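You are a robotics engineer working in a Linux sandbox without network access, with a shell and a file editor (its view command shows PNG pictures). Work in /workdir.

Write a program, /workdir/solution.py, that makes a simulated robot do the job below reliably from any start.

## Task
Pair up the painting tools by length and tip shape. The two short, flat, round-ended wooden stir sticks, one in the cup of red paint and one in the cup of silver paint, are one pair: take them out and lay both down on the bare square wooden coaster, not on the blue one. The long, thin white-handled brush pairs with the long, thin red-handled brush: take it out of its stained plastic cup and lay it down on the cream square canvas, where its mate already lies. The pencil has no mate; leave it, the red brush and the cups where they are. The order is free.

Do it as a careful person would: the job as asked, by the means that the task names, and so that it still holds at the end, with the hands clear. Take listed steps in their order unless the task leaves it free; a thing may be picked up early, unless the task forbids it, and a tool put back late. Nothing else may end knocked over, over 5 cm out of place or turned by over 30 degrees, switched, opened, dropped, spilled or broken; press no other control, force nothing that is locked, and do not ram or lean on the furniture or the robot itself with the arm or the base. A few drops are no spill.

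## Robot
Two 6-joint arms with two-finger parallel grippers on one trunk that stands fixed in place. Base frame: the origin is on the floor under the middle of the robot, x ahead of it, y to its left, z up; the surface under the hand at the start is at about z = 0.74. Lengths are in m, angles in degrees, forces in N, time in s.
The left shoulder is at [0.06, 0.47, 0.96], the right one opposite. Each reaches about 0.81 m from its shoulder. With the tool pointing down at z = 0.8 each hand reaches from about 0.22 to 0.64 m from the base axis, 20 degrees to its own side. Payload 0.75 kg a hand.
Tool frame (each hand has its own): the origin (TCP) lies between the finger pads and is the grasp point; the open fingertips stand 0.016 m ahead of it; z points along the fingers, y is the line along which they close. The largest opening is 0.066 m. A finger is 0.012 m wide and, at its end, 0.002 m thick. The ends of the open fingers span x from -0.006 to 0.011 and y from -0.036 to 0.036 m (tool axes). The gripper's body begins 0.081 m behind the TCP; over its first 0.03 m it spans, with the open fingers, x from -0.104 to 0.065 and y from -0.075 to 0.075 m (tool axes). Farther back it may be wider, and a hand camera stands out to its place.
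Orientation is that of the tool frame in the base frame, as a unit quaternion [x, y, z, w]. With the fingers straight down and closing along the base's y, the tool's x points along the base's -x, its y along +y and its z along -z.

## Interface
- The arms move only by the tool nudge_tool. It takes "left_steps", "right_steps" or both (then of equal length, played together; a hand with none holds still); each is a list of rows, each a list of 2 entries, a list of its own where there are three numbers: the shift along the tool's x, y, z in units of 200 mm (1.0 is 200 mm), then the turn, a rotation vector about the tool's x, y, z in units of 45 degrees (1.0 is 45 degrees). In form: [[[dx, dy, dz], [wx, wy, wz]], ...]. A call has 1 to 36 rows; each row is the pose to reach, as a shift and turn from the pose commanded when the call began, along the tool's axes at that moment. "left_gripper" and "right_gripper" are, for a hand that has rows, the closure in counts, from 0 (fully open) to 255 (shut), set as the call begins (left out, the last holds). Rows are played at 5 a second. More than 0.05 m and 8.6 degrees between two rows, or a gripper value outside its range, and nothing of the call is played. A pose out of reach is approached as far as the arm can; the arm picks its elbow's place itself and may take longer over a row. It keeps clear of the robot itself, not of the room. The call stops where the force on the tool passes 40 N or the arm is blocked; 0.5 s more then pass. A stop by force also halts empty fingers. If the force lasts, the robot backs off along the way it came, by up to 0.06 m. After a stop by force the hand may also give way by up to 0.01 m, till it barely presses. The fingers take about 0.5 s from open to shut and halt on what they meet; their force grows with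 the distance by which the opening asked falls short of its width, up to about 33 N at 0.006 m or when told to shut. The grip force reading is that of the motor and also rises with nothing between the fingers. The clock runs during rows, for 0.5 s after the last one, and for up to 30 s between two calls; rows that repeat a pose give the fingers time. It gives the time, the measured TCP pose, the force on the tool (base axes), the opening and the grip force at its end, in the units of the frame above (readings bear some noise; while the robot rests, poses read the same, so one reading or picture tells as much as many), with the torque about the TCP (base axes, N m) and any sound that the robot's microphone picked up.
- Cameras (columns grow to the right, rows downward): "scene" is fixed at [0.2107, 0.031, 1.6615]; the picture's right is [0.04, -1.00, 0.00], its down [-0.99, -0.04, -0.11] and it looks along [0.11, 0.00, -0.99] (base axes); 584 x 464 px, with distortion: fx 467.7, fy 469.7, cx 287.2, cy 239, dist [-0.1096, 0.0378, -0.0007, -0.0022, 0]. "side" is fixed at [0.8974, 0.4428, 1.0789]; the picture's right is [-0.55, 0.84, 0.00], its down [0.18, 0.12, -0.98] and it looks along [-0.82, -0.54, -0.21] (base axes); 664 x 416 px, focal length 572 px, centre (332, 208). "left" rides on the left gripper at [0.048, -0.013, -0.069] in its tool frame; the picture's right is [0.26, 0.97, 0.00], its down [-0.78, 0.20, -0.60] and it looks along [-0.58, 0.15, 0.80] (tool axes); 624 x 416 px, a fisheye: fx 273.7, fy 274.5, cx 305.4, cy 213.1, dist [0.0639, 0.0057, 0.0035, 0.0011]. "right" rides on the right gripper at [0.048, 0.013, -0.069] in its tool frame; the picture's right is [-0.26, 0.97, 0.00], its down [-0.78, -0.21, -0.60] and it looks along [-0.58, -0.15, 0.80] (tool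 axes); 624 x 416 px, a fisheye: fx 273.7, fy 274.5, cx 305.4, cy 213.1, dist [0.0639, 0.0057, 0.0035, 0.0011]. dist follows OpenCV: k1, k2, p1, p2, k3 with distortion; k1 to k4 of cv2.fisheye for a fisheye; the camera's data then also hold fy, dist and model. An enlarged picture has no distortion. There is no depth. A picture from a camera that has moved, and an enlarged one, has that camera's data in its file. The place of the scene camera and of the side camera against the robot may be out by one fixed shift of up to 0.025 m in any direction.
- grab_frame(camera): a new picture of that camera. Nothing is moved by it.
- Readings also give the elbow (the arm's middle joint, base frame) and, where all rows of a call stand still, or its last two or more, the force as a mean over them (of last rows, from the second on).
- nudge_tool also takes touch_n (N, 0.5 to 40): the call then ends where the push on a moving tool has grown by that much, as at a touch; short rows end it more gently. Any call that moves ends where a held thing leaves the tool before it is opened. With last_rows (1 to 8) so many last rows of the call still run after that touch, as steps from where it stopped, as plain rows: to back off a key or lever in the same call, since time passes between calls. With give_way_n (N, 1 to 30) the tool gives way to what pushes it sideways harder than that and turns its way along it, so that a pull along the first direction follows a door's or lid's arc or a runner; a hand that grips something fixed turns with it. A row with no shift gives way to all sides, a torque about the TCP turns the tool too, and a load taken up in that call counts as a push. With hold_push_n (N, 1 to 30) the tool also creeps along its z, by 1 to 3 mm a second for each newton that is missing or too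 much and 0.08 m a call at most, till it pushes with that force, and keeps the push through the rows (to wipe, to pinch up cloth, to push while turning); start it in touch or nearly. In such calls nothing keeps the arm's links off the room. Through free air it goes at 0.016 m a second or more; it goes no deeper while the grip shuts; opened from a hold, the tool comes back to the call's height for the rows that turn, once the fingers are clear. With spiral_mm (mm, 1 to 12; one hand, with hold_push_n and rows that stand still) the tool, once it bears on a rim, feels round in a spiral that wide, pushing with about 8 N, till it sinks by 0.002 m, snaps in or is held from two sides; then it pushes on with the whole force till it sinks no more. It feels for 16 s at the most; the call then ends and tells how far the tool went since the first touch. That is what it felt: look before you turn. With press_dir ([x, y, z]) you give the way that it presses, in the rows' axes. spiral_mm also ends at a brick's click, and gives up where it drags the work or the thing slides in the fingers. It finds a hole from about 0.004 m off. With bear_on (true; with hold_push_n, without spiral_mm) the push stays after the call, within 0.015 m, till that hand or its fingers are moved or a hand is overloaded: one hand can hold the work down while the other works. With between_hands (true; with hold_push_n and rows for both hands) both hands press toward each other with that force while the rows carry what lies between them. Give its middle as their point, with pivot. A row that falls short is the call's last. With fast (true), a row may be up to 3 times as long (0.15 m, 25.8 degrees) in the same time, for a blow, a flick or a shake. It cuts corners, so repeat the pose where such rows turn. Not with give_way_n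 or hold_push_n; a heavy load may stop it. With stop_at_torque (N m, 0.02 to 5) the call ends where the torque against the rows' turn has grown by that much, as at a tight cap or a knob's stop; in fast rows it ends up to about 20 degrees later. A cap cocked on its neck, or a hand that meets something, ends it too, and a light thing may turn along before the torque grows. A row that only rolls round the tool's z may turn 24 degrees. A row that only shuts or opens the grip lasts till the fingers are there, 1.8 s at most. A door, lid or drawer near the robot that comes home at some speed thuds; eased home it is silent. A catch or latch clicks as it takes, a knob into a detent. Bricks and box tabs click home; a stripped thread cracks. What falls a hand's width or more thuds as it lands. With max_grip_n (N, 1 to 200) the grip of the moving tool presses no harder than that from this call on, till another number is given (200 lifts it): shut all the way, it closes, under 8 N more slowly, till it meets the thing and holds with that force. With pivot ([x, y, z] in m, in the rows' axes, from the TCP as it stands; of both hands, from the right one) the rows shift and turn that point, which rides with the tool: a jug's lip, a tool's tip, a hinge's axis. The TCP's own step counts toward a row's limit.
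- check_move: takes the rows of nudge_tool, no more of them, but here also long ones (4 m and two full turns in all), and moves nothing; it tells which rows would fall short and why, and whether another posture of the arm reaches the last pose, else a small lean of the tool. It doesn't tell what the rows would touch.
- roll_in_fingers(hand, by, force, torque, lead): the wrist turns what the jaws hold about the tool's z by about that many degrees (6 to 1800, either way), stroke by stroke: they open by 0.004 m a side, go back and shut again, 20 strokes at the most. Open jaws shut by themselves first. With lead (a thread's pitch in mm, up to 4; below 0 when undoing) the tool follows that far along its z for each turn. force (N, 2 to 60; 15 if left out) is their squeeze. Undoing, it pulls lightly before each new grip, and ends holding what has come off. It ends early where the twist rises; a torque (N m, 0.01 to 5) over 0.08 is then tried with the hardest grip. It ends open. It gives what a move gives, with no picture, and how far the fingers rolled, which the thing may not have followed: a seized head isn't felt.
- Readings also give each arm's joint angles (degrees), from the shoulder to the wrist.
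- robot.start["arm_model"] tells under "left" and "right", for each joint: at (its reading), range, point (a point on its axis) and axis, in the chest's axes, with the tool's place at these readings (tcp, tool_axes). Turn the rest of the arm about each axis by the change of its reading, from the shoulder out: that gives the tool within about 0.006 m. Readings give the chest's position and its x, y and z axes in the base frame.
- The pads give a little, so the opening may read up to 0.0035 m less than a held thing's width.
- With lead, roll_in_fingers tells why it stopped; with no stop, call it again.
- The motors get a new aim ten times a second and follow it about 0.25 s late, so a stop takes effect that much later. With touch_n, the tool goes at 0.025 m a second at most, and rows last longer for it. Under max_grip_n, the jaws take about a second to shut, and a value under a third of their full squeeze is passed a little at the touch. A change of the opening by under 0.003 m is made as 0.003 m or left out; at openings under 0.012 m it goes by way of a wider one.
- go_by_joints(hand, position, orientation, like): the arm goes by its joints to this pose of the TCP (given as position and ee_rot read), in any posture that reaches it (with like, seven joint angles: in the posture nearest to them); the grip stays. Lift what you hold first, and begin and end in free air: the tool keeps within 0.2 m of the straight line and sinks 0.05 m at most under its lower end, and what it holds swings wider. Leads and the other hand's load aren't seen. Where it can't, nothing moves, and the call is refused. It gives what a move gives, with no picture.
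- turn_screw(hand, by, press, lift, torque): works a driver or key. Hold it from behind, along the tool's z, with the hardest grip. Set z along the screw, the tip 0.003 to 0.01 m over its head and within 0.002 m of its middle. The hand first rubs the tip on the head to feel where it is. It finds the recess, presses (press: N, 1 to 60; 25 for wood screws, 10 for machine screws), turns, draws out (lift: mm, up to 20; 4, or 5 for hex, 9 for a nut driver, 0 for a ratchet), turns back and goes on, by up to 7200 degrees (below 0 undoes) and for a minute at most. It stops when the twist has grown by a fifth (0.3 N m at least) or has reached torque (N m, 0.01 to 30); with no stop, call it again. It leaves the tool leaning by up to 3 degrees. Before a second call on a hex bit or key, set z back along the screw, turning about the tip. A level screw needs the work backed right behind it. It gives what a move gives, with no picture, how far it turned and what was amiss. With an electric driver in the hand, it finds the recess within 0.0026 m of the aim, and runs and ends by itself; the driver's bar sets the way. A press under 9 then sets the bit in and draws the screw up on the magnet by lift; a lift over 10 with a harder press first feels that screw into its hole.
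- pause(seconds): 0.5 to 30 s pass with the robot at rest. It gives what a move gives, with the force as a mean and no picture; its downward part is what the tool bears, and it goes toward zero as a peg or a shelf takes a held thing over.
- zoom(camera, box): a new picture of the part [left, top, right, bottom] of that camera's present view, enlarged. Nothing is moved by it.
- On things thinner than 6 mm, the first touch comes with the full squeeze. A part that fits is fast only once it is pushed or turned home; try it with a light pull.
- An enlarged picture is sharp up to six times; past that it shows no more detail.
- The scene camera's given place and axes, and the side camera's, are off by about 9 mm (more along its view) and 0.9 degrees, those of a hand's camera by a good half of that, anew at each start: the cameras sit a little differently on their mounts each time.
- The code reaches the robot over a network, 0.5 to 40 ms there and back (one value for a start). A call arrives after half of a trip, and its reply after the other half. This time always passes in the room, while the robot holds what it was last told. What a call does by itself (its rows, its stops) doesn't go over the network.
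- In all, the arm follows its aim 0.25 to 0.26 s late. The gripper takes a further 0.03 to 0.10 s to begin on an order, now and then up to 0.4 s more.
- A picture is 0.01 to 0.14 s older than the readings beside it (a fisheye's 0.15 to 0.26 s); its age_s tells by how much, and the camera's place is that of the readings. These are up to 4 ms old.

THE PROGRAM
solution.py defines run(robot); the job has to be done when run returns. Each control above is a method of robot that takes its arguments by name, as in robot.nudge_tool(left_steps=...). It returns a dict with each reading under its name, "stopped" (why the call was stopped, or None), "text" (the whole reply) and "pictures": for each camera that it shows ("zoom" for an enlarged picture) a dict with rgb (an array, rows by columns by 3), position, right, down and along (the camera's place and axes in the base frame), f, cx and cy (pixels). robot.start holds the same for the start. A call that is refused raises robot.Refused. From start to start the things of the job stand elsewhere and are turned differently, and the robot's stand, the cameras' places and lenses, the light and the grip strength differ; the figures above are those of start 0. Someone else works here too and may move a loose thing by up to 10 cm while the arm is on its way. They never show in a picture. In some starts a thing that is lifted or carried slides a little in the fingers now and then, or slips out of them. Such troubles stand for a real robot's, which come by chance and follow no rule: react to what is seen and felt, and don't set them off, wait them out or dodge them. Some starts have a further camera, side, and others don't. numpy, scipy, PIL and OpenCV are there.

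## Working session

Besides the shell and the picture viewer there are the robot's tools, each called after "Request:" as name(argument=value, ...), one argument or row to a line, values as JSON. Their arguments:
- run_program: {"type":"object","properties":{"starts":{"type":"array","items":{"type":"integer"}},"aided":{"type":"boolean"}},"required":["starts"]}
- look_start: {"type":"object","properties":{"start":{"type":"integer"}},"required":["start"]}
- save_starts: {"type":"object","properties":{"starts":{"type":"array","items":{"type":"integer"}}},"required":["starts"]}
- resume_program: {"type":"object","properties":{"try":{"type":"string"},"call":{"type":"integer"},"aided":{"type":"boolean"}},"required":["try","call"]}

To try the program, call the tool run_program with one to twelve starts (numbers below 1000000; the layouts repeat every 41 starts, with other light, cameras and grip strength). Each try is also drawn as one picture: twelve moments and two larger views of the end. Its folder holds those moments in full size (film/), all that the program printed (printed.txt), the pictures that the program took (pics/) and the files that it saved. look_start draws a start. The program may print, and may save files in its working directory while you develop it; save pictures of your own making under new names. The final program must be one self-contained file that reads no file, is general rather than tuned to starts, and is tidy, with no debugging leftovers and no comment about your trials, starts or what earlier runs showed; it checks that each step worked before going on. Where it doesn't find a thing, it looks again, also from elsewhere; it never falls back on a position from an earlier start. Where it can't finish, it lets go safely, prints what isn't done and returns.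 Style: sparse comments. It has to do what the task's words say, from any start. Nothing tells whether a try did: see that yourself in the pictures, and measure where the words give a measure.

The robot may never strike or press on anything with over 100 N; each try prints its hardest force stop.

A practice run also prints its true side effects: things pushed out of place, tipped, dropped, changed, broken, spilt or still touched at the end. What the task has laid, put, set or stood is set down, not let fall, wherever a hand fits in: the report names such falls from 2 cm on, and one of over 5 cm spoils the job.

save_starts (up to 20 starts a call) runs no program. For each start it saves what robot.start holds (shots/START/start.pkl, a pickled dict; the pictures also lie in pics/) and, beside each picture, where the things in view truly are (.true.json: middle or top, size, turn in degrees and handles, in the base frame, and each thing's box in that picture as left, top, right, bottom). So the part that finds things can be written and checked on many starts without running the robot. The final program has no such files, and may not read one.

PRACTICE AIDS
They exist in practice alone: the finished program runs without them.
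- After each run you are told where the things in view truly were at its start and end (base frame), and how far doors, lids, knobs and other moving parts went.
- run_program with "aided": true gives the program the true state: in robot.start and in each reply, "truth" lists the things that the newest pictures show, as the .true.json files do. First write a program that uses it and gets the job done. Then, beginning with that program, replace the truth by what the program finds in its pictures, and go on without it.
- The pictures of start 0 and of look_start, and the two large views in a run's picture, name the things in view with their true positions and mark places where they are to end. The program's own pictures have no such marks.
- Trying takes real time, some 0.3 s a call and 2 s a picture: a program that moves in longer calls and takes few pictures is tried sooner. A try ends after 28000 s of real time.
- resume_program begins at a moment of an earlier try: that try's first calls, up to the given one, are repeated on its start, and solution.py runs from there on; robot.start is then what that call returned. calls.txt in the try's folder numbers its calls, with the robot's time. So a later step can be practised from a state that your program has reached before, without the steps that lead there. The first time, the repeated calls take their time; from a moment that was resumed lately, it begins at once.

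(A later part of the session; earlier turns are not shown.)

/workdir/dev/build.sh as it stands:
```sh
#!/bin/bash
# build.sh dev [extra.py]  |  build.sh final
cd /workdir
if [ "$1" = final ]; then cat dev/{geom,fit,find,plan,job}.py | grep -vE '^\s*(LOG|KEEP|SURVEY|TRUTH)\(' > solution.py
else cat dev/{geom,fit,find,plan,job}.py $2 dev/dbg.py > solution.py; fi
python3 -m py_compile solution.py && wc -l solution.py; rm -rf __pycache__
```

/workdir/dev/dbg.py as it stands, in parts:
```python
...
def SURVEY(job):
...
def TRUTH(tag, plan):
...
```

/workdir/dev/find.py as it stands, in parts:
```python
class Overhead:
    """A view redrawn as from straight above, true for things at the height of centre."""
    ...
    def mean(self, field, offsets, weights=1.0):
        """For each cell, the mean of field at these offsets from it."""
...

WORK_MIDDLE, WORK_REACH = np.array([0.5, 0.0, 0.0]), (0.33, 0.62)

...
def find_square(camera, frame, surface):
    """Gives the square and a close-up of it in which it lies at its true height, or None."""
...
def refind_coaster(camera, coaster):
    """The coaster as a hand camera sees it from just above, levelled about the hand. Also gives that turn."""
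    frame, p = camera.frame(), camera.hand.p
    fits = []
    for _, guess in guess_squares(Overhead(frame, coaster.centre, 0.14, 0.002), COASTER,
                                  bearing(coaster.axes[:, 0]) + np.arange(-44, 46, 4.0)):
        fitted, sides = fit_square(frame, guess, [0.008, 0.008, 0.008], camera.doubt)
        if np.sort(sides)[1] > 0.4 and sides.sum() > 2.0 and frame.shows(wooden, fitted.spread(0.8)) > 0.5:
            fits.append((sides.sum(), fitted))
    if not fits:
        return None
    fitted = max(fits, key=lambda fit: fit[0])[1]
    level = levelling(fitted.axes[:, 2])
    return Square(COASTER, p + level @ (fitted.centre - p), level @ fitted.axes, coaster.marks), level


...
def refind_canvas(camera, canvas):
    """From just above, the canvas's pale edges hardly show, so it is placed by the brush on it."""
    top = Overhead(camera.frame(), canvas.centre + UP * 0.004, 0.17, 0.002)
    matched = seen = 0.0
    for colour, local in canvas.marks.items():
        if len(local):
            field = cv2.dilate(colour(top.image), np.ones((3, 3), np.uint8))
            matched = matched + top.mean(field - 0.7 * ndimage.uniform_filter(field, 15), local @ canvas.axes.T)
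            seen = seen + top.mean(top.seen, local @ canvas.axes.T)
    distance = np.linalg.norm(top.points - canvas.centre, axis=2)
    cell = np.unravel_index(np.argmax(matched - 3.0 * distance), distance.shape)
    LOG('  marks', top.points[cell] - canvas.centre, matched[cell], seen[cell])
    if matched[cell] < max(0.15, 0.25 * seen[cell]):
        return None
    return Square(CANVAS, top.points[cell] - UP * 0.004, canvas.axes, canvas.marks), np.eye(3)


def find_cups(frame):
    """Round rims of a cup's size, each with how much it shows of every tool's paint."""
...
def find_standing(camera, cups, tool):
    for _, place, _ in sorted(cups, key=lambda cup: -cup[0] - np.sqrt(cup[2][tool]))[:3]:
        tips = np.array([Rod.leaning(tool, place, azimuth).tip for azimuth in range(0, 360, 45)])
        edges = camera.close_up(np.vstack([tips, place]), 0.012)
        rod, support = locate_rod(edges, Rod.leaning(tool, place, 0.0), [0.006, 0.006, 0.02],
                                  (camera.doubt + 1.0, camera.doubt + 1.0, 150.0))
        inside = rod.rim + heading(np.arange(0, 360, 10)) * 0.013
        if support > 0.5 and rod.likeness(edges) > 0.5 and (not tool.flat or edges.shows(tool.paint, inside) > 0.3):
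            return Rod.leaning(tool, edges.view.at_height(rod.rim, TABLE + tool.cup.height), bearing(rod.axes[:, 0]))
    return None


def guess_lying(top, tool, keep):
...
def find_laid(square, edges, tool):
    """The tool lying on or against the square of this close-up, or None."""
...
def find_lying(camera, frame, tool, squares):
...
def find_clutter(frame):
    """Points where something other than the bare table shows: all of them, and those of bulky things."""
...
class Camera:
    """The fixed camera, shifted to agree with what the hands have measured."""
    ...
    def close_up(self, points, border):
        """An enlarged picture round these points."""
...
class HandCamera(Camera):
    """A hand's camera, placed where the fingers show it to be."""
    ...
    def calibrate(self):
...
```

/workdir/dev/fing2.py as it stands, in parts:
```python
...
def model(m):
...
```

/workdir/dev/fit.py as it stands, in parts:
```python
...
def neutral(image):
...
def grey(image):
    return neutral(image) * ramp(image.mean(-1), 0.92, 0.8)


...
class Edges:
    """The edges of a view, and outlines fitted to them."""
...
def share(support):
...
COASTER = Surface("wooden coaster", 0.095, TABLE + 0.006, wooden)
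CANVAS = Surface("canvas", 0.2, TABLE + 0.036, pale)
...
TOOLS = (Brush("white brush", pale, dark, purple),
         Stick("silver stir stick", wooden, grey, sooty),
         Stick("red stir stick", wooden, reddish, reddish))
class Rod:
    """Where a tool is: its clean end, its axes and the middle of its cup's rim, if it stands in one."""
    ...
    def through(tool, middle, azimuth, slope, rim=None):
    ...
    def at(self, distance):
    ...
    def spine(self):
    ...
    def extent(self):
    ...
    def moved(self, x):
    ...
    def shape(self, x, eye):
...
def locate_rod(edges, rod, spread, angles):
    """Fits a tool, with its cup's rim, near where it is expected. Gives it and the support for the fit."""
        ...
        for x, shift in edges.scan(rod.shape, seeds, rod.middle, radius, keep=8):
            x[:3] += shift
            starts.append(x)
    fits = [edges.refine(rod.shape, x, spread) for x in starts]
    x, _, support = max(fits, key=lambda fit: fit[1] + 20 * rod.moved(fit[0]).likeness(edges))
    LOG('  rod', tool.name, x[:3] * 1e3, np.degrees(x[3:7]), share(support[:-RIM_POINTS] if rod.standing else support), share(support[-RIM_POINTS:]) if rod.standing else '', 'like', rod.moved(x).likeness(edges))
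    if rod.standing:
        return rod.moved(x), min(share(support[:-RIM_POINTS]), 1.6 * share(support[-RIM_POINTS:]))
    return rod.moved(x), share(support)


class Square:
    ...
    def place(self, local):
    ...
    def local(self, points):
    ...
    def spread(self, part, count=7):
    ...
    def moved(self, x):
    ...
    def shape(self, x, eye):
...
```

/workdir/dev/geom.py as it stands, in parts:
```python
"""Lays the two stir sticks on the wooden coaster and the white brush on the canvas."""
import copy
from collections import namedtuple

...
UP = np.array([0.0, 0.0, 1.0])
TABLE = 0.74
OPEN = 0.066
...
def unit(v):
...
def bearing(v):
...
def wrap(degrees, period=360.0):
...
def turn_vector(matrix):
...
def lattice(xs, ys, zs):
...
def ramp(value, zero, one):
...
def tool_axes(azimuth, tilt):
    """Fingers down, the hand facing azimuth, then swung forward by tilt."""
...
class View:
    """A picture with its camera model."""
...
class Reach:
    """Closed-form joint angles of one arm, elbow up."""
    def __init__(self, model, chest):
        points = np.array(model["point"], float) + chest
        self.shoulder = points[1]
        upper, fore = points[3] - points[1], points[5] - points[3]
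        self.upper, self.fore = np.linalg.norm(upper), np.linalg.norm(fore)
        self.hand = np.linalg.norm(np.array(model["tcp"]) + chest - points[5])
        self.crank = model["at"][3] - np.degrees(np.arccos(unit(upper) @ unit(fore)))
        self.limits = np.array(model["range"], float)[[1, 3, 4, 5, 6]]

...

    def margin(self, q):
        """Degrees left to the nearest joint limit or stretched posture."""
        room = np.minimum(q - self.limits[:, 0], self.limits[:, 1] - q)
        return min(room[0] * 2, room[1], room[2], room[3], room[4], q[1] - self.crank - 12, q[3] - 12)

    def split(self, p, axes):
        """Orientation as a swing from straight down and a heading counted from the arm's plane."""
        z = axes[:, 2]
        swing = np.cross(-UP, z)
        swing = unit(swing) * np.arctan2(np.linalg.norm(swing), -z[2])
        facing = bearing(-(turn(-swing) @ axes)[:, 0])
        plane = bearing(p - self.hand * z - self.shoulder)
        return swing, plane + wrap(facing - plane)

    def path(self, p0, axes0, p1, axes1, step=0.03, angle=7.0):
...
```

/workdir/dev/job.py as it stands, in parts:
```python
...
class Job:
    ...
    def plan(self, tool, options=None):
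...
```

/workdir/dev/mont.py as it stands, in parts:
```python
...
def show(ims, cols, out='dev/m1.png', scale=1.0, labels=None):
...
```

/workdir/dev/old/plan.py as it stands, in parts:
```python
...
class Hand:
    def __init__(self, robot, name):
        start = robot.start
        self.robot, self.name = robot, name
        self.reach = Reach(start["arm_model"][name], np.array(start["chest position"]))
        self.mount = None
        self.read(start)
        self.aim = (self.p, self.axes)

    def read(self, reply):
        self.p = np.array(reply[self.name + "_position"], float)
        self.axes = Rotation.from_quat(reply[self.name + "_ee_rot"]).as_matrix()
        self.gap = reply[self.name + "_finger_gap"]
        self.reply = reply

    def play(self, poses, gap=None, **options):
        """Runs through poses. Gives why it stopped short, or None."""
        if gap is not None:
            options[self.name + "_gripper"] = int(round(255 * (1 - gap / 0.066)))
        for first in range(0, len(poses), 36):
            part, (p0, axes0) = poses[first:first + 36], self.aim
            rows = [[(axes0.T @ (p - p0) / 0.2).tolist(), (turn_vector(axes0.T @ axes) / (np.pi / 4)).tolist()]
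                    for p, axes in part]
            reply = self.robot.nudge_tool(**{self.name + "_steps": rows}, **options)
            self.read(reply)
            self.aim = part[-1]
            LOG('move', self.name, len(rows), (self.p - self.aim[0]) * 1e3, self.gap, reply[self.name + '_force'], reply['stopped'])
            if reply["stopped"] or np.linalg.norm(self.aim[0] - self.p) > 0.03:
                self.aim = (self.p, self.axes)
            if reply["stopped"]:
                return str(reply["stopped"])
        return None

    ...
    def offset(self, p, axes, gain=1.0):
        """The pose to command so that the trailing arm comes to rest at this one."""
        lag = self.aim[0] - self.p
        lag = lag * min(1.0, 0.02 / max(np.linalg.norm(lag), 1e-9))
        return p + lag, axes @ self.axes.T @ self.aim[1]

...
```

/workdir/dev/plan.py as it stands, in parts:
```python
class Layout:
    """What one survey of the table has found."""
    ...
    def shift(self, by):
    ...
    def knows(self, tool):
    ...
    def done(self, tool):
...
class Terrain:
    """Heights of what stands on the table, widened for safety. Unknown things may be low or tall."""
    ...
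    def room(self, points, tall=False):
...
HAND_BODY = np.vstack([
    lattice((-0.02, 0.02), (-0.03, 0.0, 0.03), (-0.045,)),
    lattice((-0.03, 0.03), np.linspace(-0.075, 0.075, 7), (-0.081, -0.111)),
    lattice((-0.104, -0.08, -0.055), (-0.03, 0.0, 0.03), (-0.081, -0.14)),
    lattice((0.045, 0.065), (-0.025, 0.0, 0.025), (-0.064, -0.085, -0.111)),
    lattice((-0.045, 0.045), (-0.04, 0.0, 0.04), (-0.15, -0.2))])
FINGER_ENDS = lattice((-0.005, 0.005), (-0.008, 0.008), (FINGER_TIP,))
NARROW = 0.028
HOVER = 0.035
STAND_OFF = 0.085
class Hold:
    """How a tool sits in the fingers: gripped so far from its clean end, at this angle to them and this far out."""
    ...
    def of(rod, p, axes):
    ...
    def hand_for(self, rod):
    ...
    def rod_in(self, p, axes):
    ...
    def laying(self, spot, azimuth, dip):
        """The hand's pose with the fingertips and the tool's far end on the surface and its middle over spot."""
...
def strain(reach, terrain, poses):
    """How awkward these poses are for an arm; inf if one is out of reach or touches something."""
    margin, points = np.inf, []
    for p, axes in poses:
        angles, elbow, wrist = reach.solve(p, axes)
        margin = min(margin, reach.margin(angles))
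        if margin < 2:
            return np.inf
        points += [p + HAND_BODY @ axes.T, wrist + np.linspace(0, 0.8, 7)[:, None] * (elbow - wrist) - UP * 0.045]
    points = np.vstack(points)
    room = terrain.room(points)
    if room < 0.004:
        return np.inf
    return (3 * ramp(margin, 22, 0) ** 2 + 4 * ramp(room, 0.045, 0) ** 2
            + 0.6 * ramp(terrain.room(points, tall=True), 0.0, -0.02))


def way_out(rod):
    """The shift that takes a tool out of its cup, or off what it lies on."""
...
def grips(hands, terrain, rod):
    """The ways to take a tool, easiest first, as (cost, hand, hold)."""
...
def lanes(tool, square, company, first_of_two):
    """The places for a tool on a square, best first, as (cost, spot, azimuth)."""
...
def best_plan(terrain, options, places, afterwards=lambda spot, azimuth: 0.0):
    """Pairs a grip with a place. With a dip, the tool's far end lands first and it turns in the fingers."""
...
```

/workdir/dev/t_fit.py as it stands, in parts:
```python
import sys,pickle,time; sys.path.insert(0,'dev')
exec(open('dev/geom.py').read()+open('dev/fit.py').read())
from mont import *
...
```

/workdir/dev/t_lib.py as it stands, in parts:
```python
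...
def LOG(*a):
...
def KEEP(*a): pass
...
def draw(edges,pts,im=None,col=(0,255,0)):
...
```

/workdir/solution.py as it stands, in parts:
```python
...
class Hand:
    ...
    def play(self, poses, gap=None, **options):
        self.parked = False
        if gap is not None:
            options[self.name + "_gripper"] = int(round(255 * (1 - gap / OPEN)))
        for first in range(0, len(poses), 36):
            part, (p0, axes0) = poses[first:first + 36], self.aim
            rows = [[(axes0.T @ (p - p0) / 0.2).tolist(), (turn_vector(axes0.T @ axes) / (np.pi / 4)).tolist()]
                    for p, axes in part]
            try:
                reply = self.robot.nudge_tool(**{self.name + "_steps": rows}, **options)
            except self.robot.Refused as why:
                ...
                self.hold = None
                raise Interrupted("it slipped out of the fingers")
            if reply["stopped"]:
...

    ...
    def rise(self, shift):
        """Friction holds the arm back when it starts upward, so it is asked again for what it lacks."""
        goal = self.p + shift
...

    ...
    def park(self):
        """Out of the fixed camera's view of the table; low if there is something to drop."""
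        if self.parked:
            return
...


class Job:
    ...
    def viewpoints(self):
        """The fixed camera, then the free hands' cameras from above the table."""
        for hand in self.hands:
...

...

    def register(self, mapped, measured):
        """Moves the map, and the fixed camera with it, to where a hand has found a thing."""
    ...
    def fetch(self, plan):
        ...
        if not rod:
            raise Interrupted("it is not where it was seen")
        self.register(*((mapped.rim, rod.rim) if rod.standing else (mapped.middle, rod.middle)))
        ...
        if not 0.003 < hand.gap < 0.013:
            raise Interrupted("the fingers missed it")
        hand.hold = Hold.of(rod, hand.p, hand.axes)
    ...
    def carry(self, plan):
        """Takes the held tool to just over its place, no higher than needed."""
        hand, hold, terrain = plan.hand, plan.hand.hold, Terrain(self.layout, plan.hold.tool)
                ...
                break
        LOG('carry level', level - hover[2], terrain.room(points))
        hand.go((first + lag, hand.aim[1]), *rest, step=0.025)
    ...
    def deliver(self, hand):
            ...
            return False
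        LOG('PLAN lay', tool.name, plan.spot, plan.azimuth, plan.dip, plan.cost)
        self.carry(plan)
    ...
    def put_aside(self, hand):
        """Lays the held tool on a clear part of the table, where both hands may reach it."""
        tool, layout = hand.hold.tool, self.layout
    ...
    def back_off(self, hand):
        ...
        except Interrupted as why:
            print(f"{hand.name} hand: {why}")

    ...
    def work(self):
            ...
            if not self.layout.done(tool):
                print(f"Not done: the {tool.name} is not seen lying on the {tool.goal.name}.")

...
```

View /workdir/dev/m1.png

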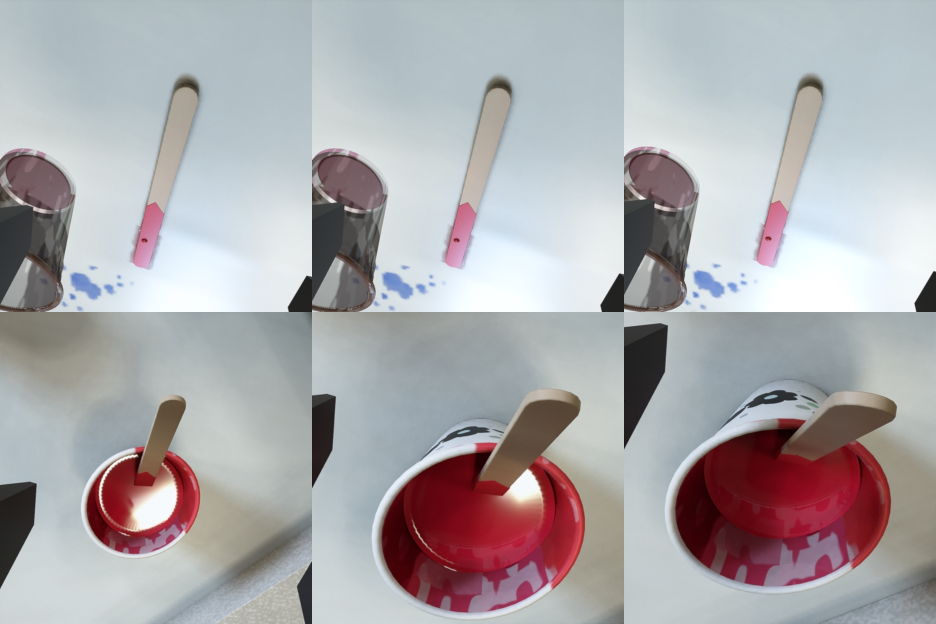

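```bash
cd /workdir; cp -r dev /tmp/dev_bak1; cat > /tmp/e.py <<'E'
import re
def sub(f,a,b):
    s=open(f).read(); assert s.count(a)==1,(f,a,s.count(a)); open(f,'w').write(s.replace(a,b))
sub('dev/geom.py','''        return min(room[0] * 2, room[1], room[2], room[3], room[4], q[1] - self.crank - 12, q[3] - 12)
''','''        return min(room[0] * 2, room[1], room[2], room[3], room[4], q[1] - self.crank - 10, q[3] - 8)

    def ease(self, p, axes):
        """Draws a pose in toward the shoulder, at its height, until the arm need not stretch for it."""
        w = p - self.hand * axes[:, 2] - self.shoulder
        span = np.sqrt(max((0.99 * (self.upper + self.fore)) ** 2 - w[2] ** 2, 0.01))
        return p - unit(w * [1, 1, 0]) * max(np.hypot(w[0], w[1]) - span, 0.0), axes
''')
sub('dev/plan.py','''        if margin < 2:
''','''        if margin < -3:
''')
sub('dev/plan.py','''    return (3 * ramp(margin, 22, 0) ** 2 + 4 * ramp(room, 0.045, 0) ** 2
''','''    return (3 * ramp(margin, 24, 2) ** 2 + 12 * ramp(margin, 6, -3) ** 2 + 4 * ramp(room, 0.045, 0) ** 2
''')
E
python3 /tmp/e.py; python3 - <<'E'
import numpy as np
u,f=0.3059,0.300
for b in (8,10,12,16,20,30): print(b,np.sqrt(u*u+f*f+2*u*f*np.cos(np.radians(b)))/(u+f))
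E
grep -n "out of reach" -r runs/*/log.txt | cut -c1-250 | head; cat runs/007_start7/calls.txt | sed -n 1,12p | cut -c1-200
```

```text
8 0.9975642815197168
10 0.9961950596013454
12 0.994522416235211
16 0.9902689960618379
20 0.9848092046584818
30 0.9659291142001694
runs/007_start7/log.txt:122:TEXT right hand out of reach, approached as far as the arm can: row 4 (row 4: the arm is stretched; short by 0.034 m and 0.0 degrees) | right joints allow a turn about the tool's z of: [90.0, -250.0]
1 3.6 s nudge_tool
2 6.9 s nudge_tool
3 6.9 s grab_frame
4 8.4 s zoom
5 9.5 s zoom
6 9.7 s zoom
7 10.1 s zoom
8 10.2 s zoom
9 17.4 s nudge_tool
10 17.4 s grab_frame
11 17.5 s zoom
12 19.7 s nudge_tool
```

```bash
cd /workdir; cat > /tmp/e.py <<'E'
import re
def sub(f,a,b):
    s=open(f).read(); assert s.count(a)==1,(f,a,s.count(a)); open(f,'w').write(s.replace(a,b))
s=open('dev/geom.py').read()
a=s.index('    def margin(self, q):'); b=s.index('    def split(self')
s=s[:a]+'''    def margin(self, q, wrist):
        """Degrees left to the nearest joint limit or straight wrist; 1.5 mm of reach count as one."""
        room = np.minimum(q - self.limits[:, 0], self.limits[:, 1] - q)
        return min(room[0] * 2, *room[1:], q[3] - 4, 1 + (self.span - np.linalg.norm(wrist - self.shoulder)) / 0.0015)

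    def ease(self, p, axes):
        """Draws a pose in toward the shoulder, at its height, until it is within reach."""
        w = p - self.hand * axes[:, 2] - self.shoulder
        excess = np.hypot(w[0], w[1]) - np.sqrt(max(self.span ** 2 - w[2] ** 2, 0.01))
        return p - unit(w * [1, 1, 0]) * max(excess, 0.0), axes

'''+s[b:]
s=s.replace('''        self.hand = np.linalg.norm(np.array(model["tcp"])''','''        self.span = self.upper + self.fore - 0.004
        self.hand = np.linalg.norm(np.array(model["tcp"])''')
open('dev/geom.py','w').write(s)
sub('dev/plan.py','''reach.margin(angles))
        if margin < -3:
''','''reach.margin(angles, wrist))
        if margin < 1:
''')
sub('dev/plan.py','3 * ramp(margin, 24, 2) ** 2 + 12 * ramp(margin, 6, -3) ** 2','3 * ramp(margin, 26, 2) ** 2 + 8 * ramp(margin, 9, 1) ** 2')
E
python3 /tmp/e.py
cat > dev/job.py <<'E'


class Interrupted(Exception):
    pass


class Hand:
    def __init__(self, robot, name):
        start = robot.start
        self.robot, self.name, self.side = robot, name, 1 if name == "left" else -1
        self.reach = Reach(start["arm_model"][name], np.array(start["chest position"]))
        self.read(start)
        self.aim = (self.p, self.axes)
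        self.hold, self.parked = None, False
        self.camera = HandCamera(robot, self)

    def read(self, reply):
        self.p = np.array(reply[self.name + "_position"], float)
        self.axes = Rotation.from_quat(reply[self.name + "_ee_rot"]).as_matrix()
        self.gap, self.force = reply[self.name + "_finger_gap"], reply[self.name + "_force"]

    def play(self, poses, gap=None, **options):
        self.parked = False
        if gap is not None:
            options[self.name + "_gripper"] = int(round(255 * (1 - gap / OPEN)))
        poses = [self.reach.ease(*pose) for pose in poses]
        for first in range(0, len(poses), 36):
            part, (p0, axes0) = poses[first:first + 36], self.aim
            rows = [[(axes0.T @ (p - p0) / 0.2).tolist(), (turn_vector(axes0.T @ axes) / (np.pi / 4)).tolist()]
                    for p, axes in part]
            try:
                reply = self.robot.nudge_tool(**{self.name + "_steps": rows}, **options)
            except self.robot.Refused as why:
                raise Interrupted(why) from None
            self.read(reply)
            self.aim, trouble = part[-1], reply["stopped"]
            LOG('  move', self.name, len(rows), self.p, (self.p - self.aim[0]) * 1e3, np.degrees(np.linalg.norm(turn_vector(self.axes.T @ self.aim[1]))), self.gap, reply[self.name + '_force'], reply['stopped'], reply['time_s'])
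            if np.linalg.norm(self.aim[0] - self.p) > 0.045 or np.linalg.norm(turn_vector(self.axes.T @ self.aim[1])) > 0.2:
                trouble = trouble or "the arm fell short"
            if self.hold and self.gap < 0.002:
                self.hold, trouble = None, "it slipped out of the fingers"
            if trouble:
                self.aim = (self.p, self.axes)
                raise Interrupted(trouble)

    def route(self, waypoints, step, start=None):
        poses = [start or self.aim]
        for p, axes in waypoints:
            poses += self.reach.path(*poses[-1], p, axes, step)
        return poses[1:] + poses[-1:]

    def go(self, *waypoints, step=0.03, **options):
        self.play(self.route(waypoints, step), **options)

    def fingers(self, gap, rows=3, **options):
        self.play([self.aim] * rows, gap=gap, **options)

    def offset(self, p, axes):
        """The pose to command so that the trailing arm comes to rest at this one."""
        lag = self.aim[0] - self.p
        return p + unit(lag) * min(np.linalg.norm(lag), 0.03), axes @ self.axes.T @ self.aim[1]

    def settle(self, p, axes, within, tries=3):
        for _ in range(tries):
            self.go(self.offset(p, axes), step=0.015)
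            if np.linalg.norm(self.p - p) < within:
                break

    def rise(self, shift, step=0.012):
        """Friction holds the arm back when it starts upward, so it is asked again for what it lacks."""
        goal = self.p + shift
        self.go((self.aim[0] + shift, self.aim[1]), step=step)
        if goal[2] - self.p[2] > 0.005:
            self.go((self.aim[0] + UP * (goal[2] - self.p[2]), self.aim[1]), step=step)

    def sink(self, p, axes, firmness=1.0):
        """Goes down past p in short steps, until the arm trails and pushes more than it does in free air."""
        target, axes = self.offset(p, axes)
        target[2] = min(target[2], p[2] - 0.004)
        loads = []
        for height in np.arange(0.007, -0.018, -0.004):
            self.go((target + UP * height, axes), step=0.005)
            loads.append((self.p[2] - self.aim[0][2]) / 0.003 + self.force[2] / 5)
            if loads[-1] - min(loads) > firmness:
                break

    def let_go(self):
        """Takes the push off the surface, opens and lifts clear."""
        self.hold = None
        self.go((self.p + UP * 0.005, self.axes))
        self.fingers(NARROW)
        self.rise(UP * 0.05, step=0.03)

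    def back_off(self):
        try:
            if not self.hold:
                self.fingers(max(self.gap, NARROW))
            self.rise(UP * 0.03)
        except Interrupted as why:
            print(f"{self.name} hand: {why}")

    def travel(self, p, axes, height=0.94, **options):
        p0, axes0 = self.aim
        self.go(self.reach.ease(np.r_[p0[:2], max(p0[2], height)], axes0), (np.r_[p[:2], max(p[2], height)], axes),
                (p, axes), step=0.04, **options)

    def park(self):
        """Out of the fixed camera's view of the table; low if there is something to drop."""
        for _ in range(3):
            if self.parked:
                return
            try:
                if self.hold:
                    self.travel(*self.hold.laying(np.array([0.33, 0.5 * self.side, 0.86]), 90 - 90 * np.sign(self.hold.angle), 0.0))
                else:
                    self.travel(np.array([0.27, 0.58 * self.side, 1.05]), tool_axes(0, 0), 0.97, gap=OPEN)
                    if np.linalg.norm(self.p - self.aim[0]) > 0.015:
                        self.aim = (self.p, self.axes)
                self.parked = True
            except Interrupted as why:
                print(f"{self.name} hand: {why}")
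                self.back_off()


class Job:
    def __init__(self, robot):
        self.hands = [Hand(robot, name) for name in ("right", "left")]
        self.scene = Camera(robot, "scene")
        self.layout = Layout()
        self.shifts, self.cups = [], {}
        self.tries = dict.fromkeys(TOOLS, 0)
        self.handled = set()

    def viewpoints(self):
        """The fixed camera, then the free hands' cameras from above the table."""
        for hand in self.hands:
            hand.park()
        yield self.scene
        yield self.scene
        for x, y in ((0.42, 0.08), (0.3, 0.22)):
            for hand in self.hands:
                if hand.hold:
                    continue
                try:
                    hand.travel(np.array([x, y * hand.side, 0.97]), tool_axes(-15 * hand.side, -10))
                except Interrupted as why:
                    print(f"{hand.name} hand: {why}")
                hand.camera.calibrate()
                yield hand.camera
                hand.park()

    def survey(self):
        layout = Layout()
        for camera in self.viewpoints():
            held = [hand.hold.tool for hand in self.hands if hand.hold]
            wanted = [tool for tool in TOOLS if tool not in held]
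            frame, close_ups = camera.frame(), {}
            KEEP('survey', None)
            cups = find_cups(frame)
            if not len(layout.busy):
                layout.busy, layout.bulky = find_clutter(frame)
            layout.cups += [place for value, place, _ in cups if value > 0.45]
            for surface in (COASTER, CANVAS):
                if surface not in layout.squares or any(t.goal is surface and t not in layout.rods for t in wanted):
                    found = find_square(camera, frame, surface)
                    if found:
                        close_ups[surface] = found
                        layout.squares[surface] = found[0]
            for tool in wanted:
                rod = layout.rods.get(tool)
                if not rod and tool in self.handled and tool.goal in close_ups:
                    rod = find_laid(*close_ups[tool.goal], tool)
                rod = rod or find_standing(camera, cups, tool) or find_lying(camera, frame, tool, layout.squares.values())
                if rod:
                    layout.rods[tool] = rod
                    if rod.standing:
                        self.cups[tool] = rod.rim
            if all(tool.goal in layout.squares for tool in held) and (held or all(map(layout.knows, wanted))):
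                break
        layout.cups += self.cups.values()
        self.layout = layout
        for hand in self.hands:
            hand.park()
        SURVEY(self)

    def register(self, mapped, measured):
        """Moves the map, and the fixed camera with it, toward where a hand has found a thing."""
        self.shifts.append(np.clip(self.scene.shift + (measured - mapped) * [1, 1, 0], -0.05, 0.05))
        usual = np.median(self.shifts, 0)
        by = usual + np.clip(self.shifts[-1] - usual, -0.015, 0.015) - self.scene.shift
        self.scene.shift = self.scene.shift + by
        self.cups = {tool: rim + by for tool, rim in self.cups.items()}
        self.layout.shift(by)
        LOG('register', (measured - mapped) * 1e3, self.scene.shift * 1e3)

    def plan(self, tool, options=None):
        layout = self.layout
        terrain, square = Terrain(layout, tool), layout.squares[tool.goal]
        options = options or grips(self.hands, terrain, layout.rods[tool])
        company = layout.company(tool)
        mates = [other for other in TOOLS if other is not tool and other.goal is tool.goal and not layout.done(other)]
        if not mates or len(company):
            return best_plan(terrain, options, lanes(tool, square, company, False))
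        mate = mates[0]
        mate_terrain = Terrain(layout, mate)
        mate_options = grips(self.hands, mate_terrain, layout.rods[mate]) if mate in layout.rods else []

        def afterwards(spot, azimuth):
            opposite = [(0.0, 2 * square.centre - spot, azimuth + flip) for flip in (0, 180)]
            plan = best_plan(mate_terrain, mate_options, opposite)
            return min(plan.cost, 12.0) if plan else 12.0

        return best_plan(terrain, options, lanes(tool, square, company, True), afterwards)

    def sight(self, hand, rod, spread, angle):
        edges = hand.camera.close_up(rod.extent(), 2 * spread[0])
        KEEP('sight ' + rod.tool.name, hand)
        seen, support = locate_rod(edges, rod, spread, angle)
        return seen if support > 0.5 else None

    def fetch(self, plan):
        """Closes in on a tool, looking again at each stage, then grips it and lifts it clear."""
        hand, hold, tool = plan.hand, plan.hold, plan.hold.tool
        mapped = self.layout.rods[tool]
        p, axes = hold.hand_for(mapped)
        hand.travel(p - axes[:, 2] * STAND_OFF, axes, gap=OPEN)
        hand.camera.calibrate()
        doubt = min(0.014 + 0.008 * self.tries[tool], 0.038)
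        rod = self.sight(hand, mapped, [doubt, doubt, 0.008 if mapped.standing else 0.012], 4.0)
        if not rod:
            raise Interrupted("it is not where it was seen")
        self.register(*((mapped.rim, rod.rim) if rod.standing else (mapped.middle, rod.middle)))
        for back, within, doubt in ((0.043, 0.01, 0.007), (0.0 if rod.standing else 0.022, 0.003, 0.004)):
            p, axes = hold.hand_for(rod)
            hand.settle(p - axes[:, 2] * back, axes, within, tries=2)
            seen = self.sight(hand, rod, [doubt] * 3, 1.5)
            if not seen and back > 0.03:
                raise Interrupted("it is not where it was seen")
            rod = seen or rod
        p = rod.at(hold.station) - axes[:, 2] * hold.depth
        if not rod.standing:
            hand.fingers(NARROW)
            hand.sink(p, axes, 1.0 + 0.3 * self.tries[tool])
        elif np.linalg.norm(p - hand.p) > 0.003:
            hand.settle(p, axes, 0.0025)
        self.handled.add(tool)
        hand.fingers(0.0, rows=7, max_grip_n=15)
        if not 0.003 < hand.gap < 0.013:
            raise Interrupted("the fingers missed it")
        hand.hold = Hold.of(rod, hand.p, hand.axes)
        LOG('gripped', hand.gap, hand.hold.station, hand.hold.angle, hand.hold.depth)
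        del self.layout.rods[tool]
        hand.rise(way_out(rod))

    def carry(self, plan):
        """Takes the held tool to just over its place, no higher than needed."""
        hand, hold, terrain = plan.hand, plan.hand.hold, Terrain(self.layout, plan.hold.tool)
        p, axes = hold.laying(plan.spot, plan.azimuth, plan.dip)
        hover, lag = p + UP * (HOVER + 0.0012 * plan.dip), hand.aim[0] - hand.p
        for level in hover[2] + np.arange(0.0, 0.13, 0.015):
            first, rest = np.r_[hand.p[:2], max(hand.p[2], level)], [(np.r_[p[:2], level], axes), (hover, axes)]
            poses = hand.route([(first, hand.axes)] + rest, 0.015, (hand.p, hand.axes))
            points = np.vstack([np.vstack([hold.rod_in(q, a).spine(), q + np.vstack([HAND_BODY, FINGER_ENDS]) @ a.T])
                                for q, a in poses[1:]])
            if terrain.room(points) > 0.013:
                break
        LOG('carry level', level - hover[2], terrain.room(points))
        hand.go((first + lag, hand.aim[1]), *rest, step=0.025)

    def set_down(self, plan, level=np.eye(3)):
        hand = plan.hand
        p, axes = hand.hold.laying(plan.spot, plan.azimuth, plan.dip)
        axes = level.T @ axes
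        hand.settle(p + UP * 0.02, axes, 0.005, tries=2)
        hand.sink(p, axes)
        LOG('down', (hand.p - p) * 1e3, plan.spot, plan.azimuth)
        TRUTH('down', plan)
        hand.let_go()

    def deliver(self, hand):
        """Lays the held tool in its place. Looks the table over again if that place is not where it was."""
        tool, confirmed = hand.hold.tool, False
        for _ in range(4):
            plan = hand.hold and tool.goal in self.layout.squares and self.plan(tool, [(0.0, hand, hand.hold)])
            if not plan:
                return
            LOG('PLAN lay', tool.name, plan.spot, plan.azimuth, plan.dip, plan.cost)
            self.carry(plan)
            mapped = self.layout.squares[tool.goal]
            square, level = (refind_coaster if tool.goal is COASTER else refind_canvas)(hand.camera, mapped)
            KEEP('hover ' + tool.name, hand)
            TRUTH('hover', plan)
            turned = wrap(bearing(square.axes[:, 0]) - bearing(mapped.axes[:, 0])) if square else np.inf
            LOG('refound', square and (square.centre - mapped.centre) * 1e3, turned)
            if abs(turned) < 15 and np.linalg.norm(square.centre - mapped.centre) < (0.06 if confirmed else 0.035):
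                self.register(mapped.centre, square.centre)
                spot = square.place(mapped.local(plan.spot))
                return self.set_down(plan._replace(spot=spot, azimuth=plan.azimuth + turned), level)
            if confirmed:
                return self.set_down(plan)
            self.survey()
            again = self.layout.squares.get(tool.goal)
            confirmed = again is not None and np.linalg.norm(again.centre - mapped.centre) < 0.008

    def put_aside(self, hand):
        """Lays the held tool on a clear part of the table, where both hands may reach it."""
        tool, layout = hand.hold.tool, self.layout
        taken = cKDTree(np.vstack([layout.busy] + [square.spread(1.0, 30) for square in layout.squares.values()])[:, :2])
        places = []
        for spot in lattice(np.arange(0.3, 0.6, 0.03), np.arange(-0.45, 0.46, 0.03), (TABLE,)):
            for azimuth in range(0, 360, 30):
                gap = taken.query(Rod.through(tool, spot, azimuth, 0.0).spine()[:, :2])[0].min()
                places.append((4 * np.linalg.norm(spot[:2] - [0.4, 0.0]) + 9 * ramp(gap, 0.03, 0.0), spot, azimuth))
        plan = best_plan(Terrain(layout, tool), [(0.0, hand, hand.hold)], sorted(places, key=lambda place: place[0]))
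        if plan:
            self.carry(plan)
            self.set_down(plan)

    def abandon(self, hand):
        """The last resort: the held tool goes straight down onto whatever is under it."""
        rod = hand.hold.rod_in(hand.p, hand.axes)
        with contextlib.suppress(Interrupted):
            hand.go(hand.hold.laying(np.r_[rod.middle[:2], TABLE], bearing(rod.axes[:, 0]), 0.0), step=0.005, touch_n=15)
        hand.let_go()

    def move(self, plan):
        hand = plan.hand
        steps = [(self.fetch, plan)] + [(self.deliver, hand)] * 3 + [(self.put_aside, hand)] * 3 + [(self.abandon, hand)]
        for step, subject in steps:
            try:
                step(subject)
            except Interrupted as why:
                print(f"{plan.hold.tool.name}: {why}")
                hand.back_off()
            if not hand.hold:
                break

    def next_plan(self):
        for tool in TOOLS:
            if self.layout.knows(tool) and not self.layout.done(tool) and self.tries[tool] < 6:
                plan = self.plan(tool)
                if plan:
                    LOG('PLAN', tool.name, plan.hand.name, plan.hold.angle, plan.hold.station, plan.spot, plan.azimuth, plan.dip, plan.cost)
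                    self.tries[tool] += 1
                    return plan
        return None

    def work(self):
        while True:
            self.survey()
            plan = self.next_plan()
            if not plan:
                break
            self.move(plan)
        for tool in TOOLS:
            if not self.layout.done(tool):
                print(f"Not done: the {tool.name} is not seen lying on the {tool.goal.name}.")


def run(robot):
    Job(robot).work()
E
cat > /tmp/e.py <<'E'
def sub(f,a,b):
    s=open(f).read(); assert s.count(a)==1,(f,a,s.count(a)); open(f,'w').write(s.replace(a,b))
sub('dev/geom.py','import copy\n','import contextlib\nimport copy\n')
sub('dev/find.py','''    if not fits:
        return None
''','''    if not fits:
        return None, None
''')
sub('dev/find.py','''0.25 * seen[cell]):
        return None
''','''0.25 * seen[cell]):
        return None, None
''')
sub('dev/find.py','WORK_MIDDLE, WORK_REACH = np.array([0.5, 0.0, 0.0]), (0.33, 0.62)','WORK_MIDDLE, WORK_REACH = np.array([0.5, 0.0, 0.0]), (0.33, 0.62)')
sub('dev/find.py','''    for _, place, _ in sorted(cups, key=lambda cup: -cup[0] - np.sqrt(cup[2][tool]))[:3]:
''','''    for _, place, _ in sorted(cups, key=lambda cup: -cup[0] - np.sqrt(cup[2][tool]))[:3]:
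''')
sub('dev/fit.py','''    return neutral(image) * ramp(image.mean(-1), 0.92, 0.8)
''','''    return neutral(image) * ramp(image.mean(-1), 0.92, 0.8) * ramp(image.mean(-1), 0.12, 0.22)
''')
sub('dev/fit.py','''    return rod.moved(x), share(support)
''','''    LOG('    ends', np.round([share(support[-14:-7]), share(support[-7:])], 2))
    return rod.moved(x), share(support)
''')
E
python3 /tmp/e.py; dev/build.sh dev; python3 - <<'E'
exec(open('/workdir/dev/t_lib.py').read().replace("'dev","'/workdir/dev").replace("f'dev","f'/workdir/dev"))
L=pickle.load(open('/workdir/runs/007_start7/log.pkl','rb'))
E
grep -n "lying? silver" -A2 runs/007_start7/log.txt | cut -c1-170
```

```text
1469 solution.py
146:  lying? silver stir stick 1.0276 [ 0.72  -0.463  0.745]
147-  pic 33 call 72 zoom {'camera': 'scene', 'box': [0, 366, 97, 464]}
148-  rod silver stir stick [ 3.182  2.164 -6.745] [-0.893 -3.44  -4.97   4.635] 0.9858  like 0.0
149:  lying? silver stir stick 0.9874 [ 0.723 -0.478  0.745]
150-  pic 34 call 73 zoom {'camera': 'scene', 'box': [0, 366, 97, 464]}
151-  rod silver stir stick [-0.953  1.463 10.386] [-0.116  4.196  6.864  3.039] 0.9923  like 0.0
152:  lying? silver stir stick 0.9564 [ 0.182 -0.568  0.745]
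153-  pic 35 call 74 zoom {'camera': 'scene', 'box': [0, 139, 97, 236]}
154-  rod silver stir stick [-4.271  1.484  8.7  ] [-2.868 -6.959  1.265 20.684] 0.9023  like 0.0
155:  lying? silver stir stick 0.935 [ 0.175 -0.122  0.745]
156-  pic 36 call 75 zoom {'camera': 'scene', 'box': [168, 150, 265, 247]}
157-  rod silver stir stick [  0.66  -11.475   7.651] [  1.602  -5.131   0.13  -15.141] 0.7565  like 0.9532
```

```bash
cd /workdir; cat > /tmp/a.py <<'E'
exec(open('dev/t_lib.py').read())
L=pickle.load(open('runs/007_start7/log.pkl','rb'))
ims=[]
for i,c in ((36,[0.175,-0.122,0.745]),(35,[0.182,-0.568,0.745]),(33,[0.72,-0.463,0.745])):
    v=View(L[i]['pic']); v.origin=v.origin+[0.004,-0.0275,0]; E=Edges(v)
    top=Overhead(E,np.array(c),0.07,0.0015)
    val,g=guess_lying(top,TOOLS[1],1)[0]
    r,s=locate_rod(E,g,[.005,.005,.025],(4.,4.,3.))
    ims.append(draw(E,r.shape(np.zeros(7),v.origin)[0]))
for i,k in enumerate(L):
    if k['tag']=='survey': print(i)
ims.append(L[23]['pic']['rgb']); ims.append(L[47]['pic']['rgb']);ims.append(L[48]['pic']['rgb'])
show(ims,3,scale=0.7)
E
python3 /tmp/a.py
```

```text
  rod silver stir stick [ 3.865 -9.989 18.392] [ -1.595  -5.618   1.141 -16.617] 0.794  like 0.83
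    ends [0.5  0.16]
  rod silver stir stick [ 0.956 -1.568  9.907] [-5.114 -7.543 -2.753 20.571] 0.902  like 0.0
    ends [0.4 0.5]
  rod silver stir stick [ 1.089 -4.654 -2.615] [-1.159 -1.487 -5.777 -4.385] 0.987  like 0.0
    ends [0.98 0.98]
0
13
25
38
42
48
56
64
72
80
```

View /workdir/dev/m1.png

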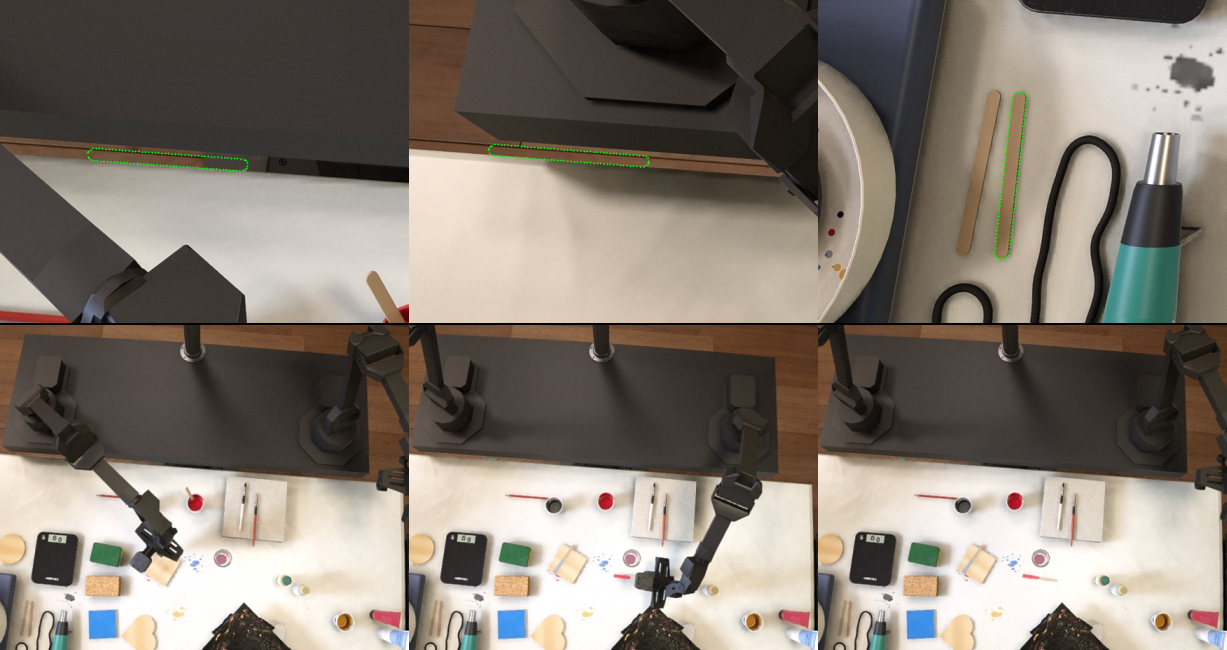

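```bash
cd /workdir; cat > /tmp/e.py <<'E'
def sub(f,a,b):
    s=open(f).read(); assert s.count(a)==1,(f,a,s.count(a)); open(f,'w').write(s.replace(a,b))
sub('dev/fit.py','''    return rod.moved(x), share(support)
''','''    return rod.moved(x), min(share(support), share(support[-14:]) if tool.flat else 1.0)
''')
E
python3 /tmp/e.py; dev/build.sh dev
cat > dev/lg.sh <<'E'
#!/bin/bash
# lg.sh run [extra exclusion]
grep -vE "^  (guess|square|cups|pic|  ends${2:+|$2})" /workdir/runs/$1/log.txt | sed -E 's/ +/ /g' | cut -c1-${W:-170}
E
chmod +x dev/lg.sh
```

```text
1469 solution.py
```

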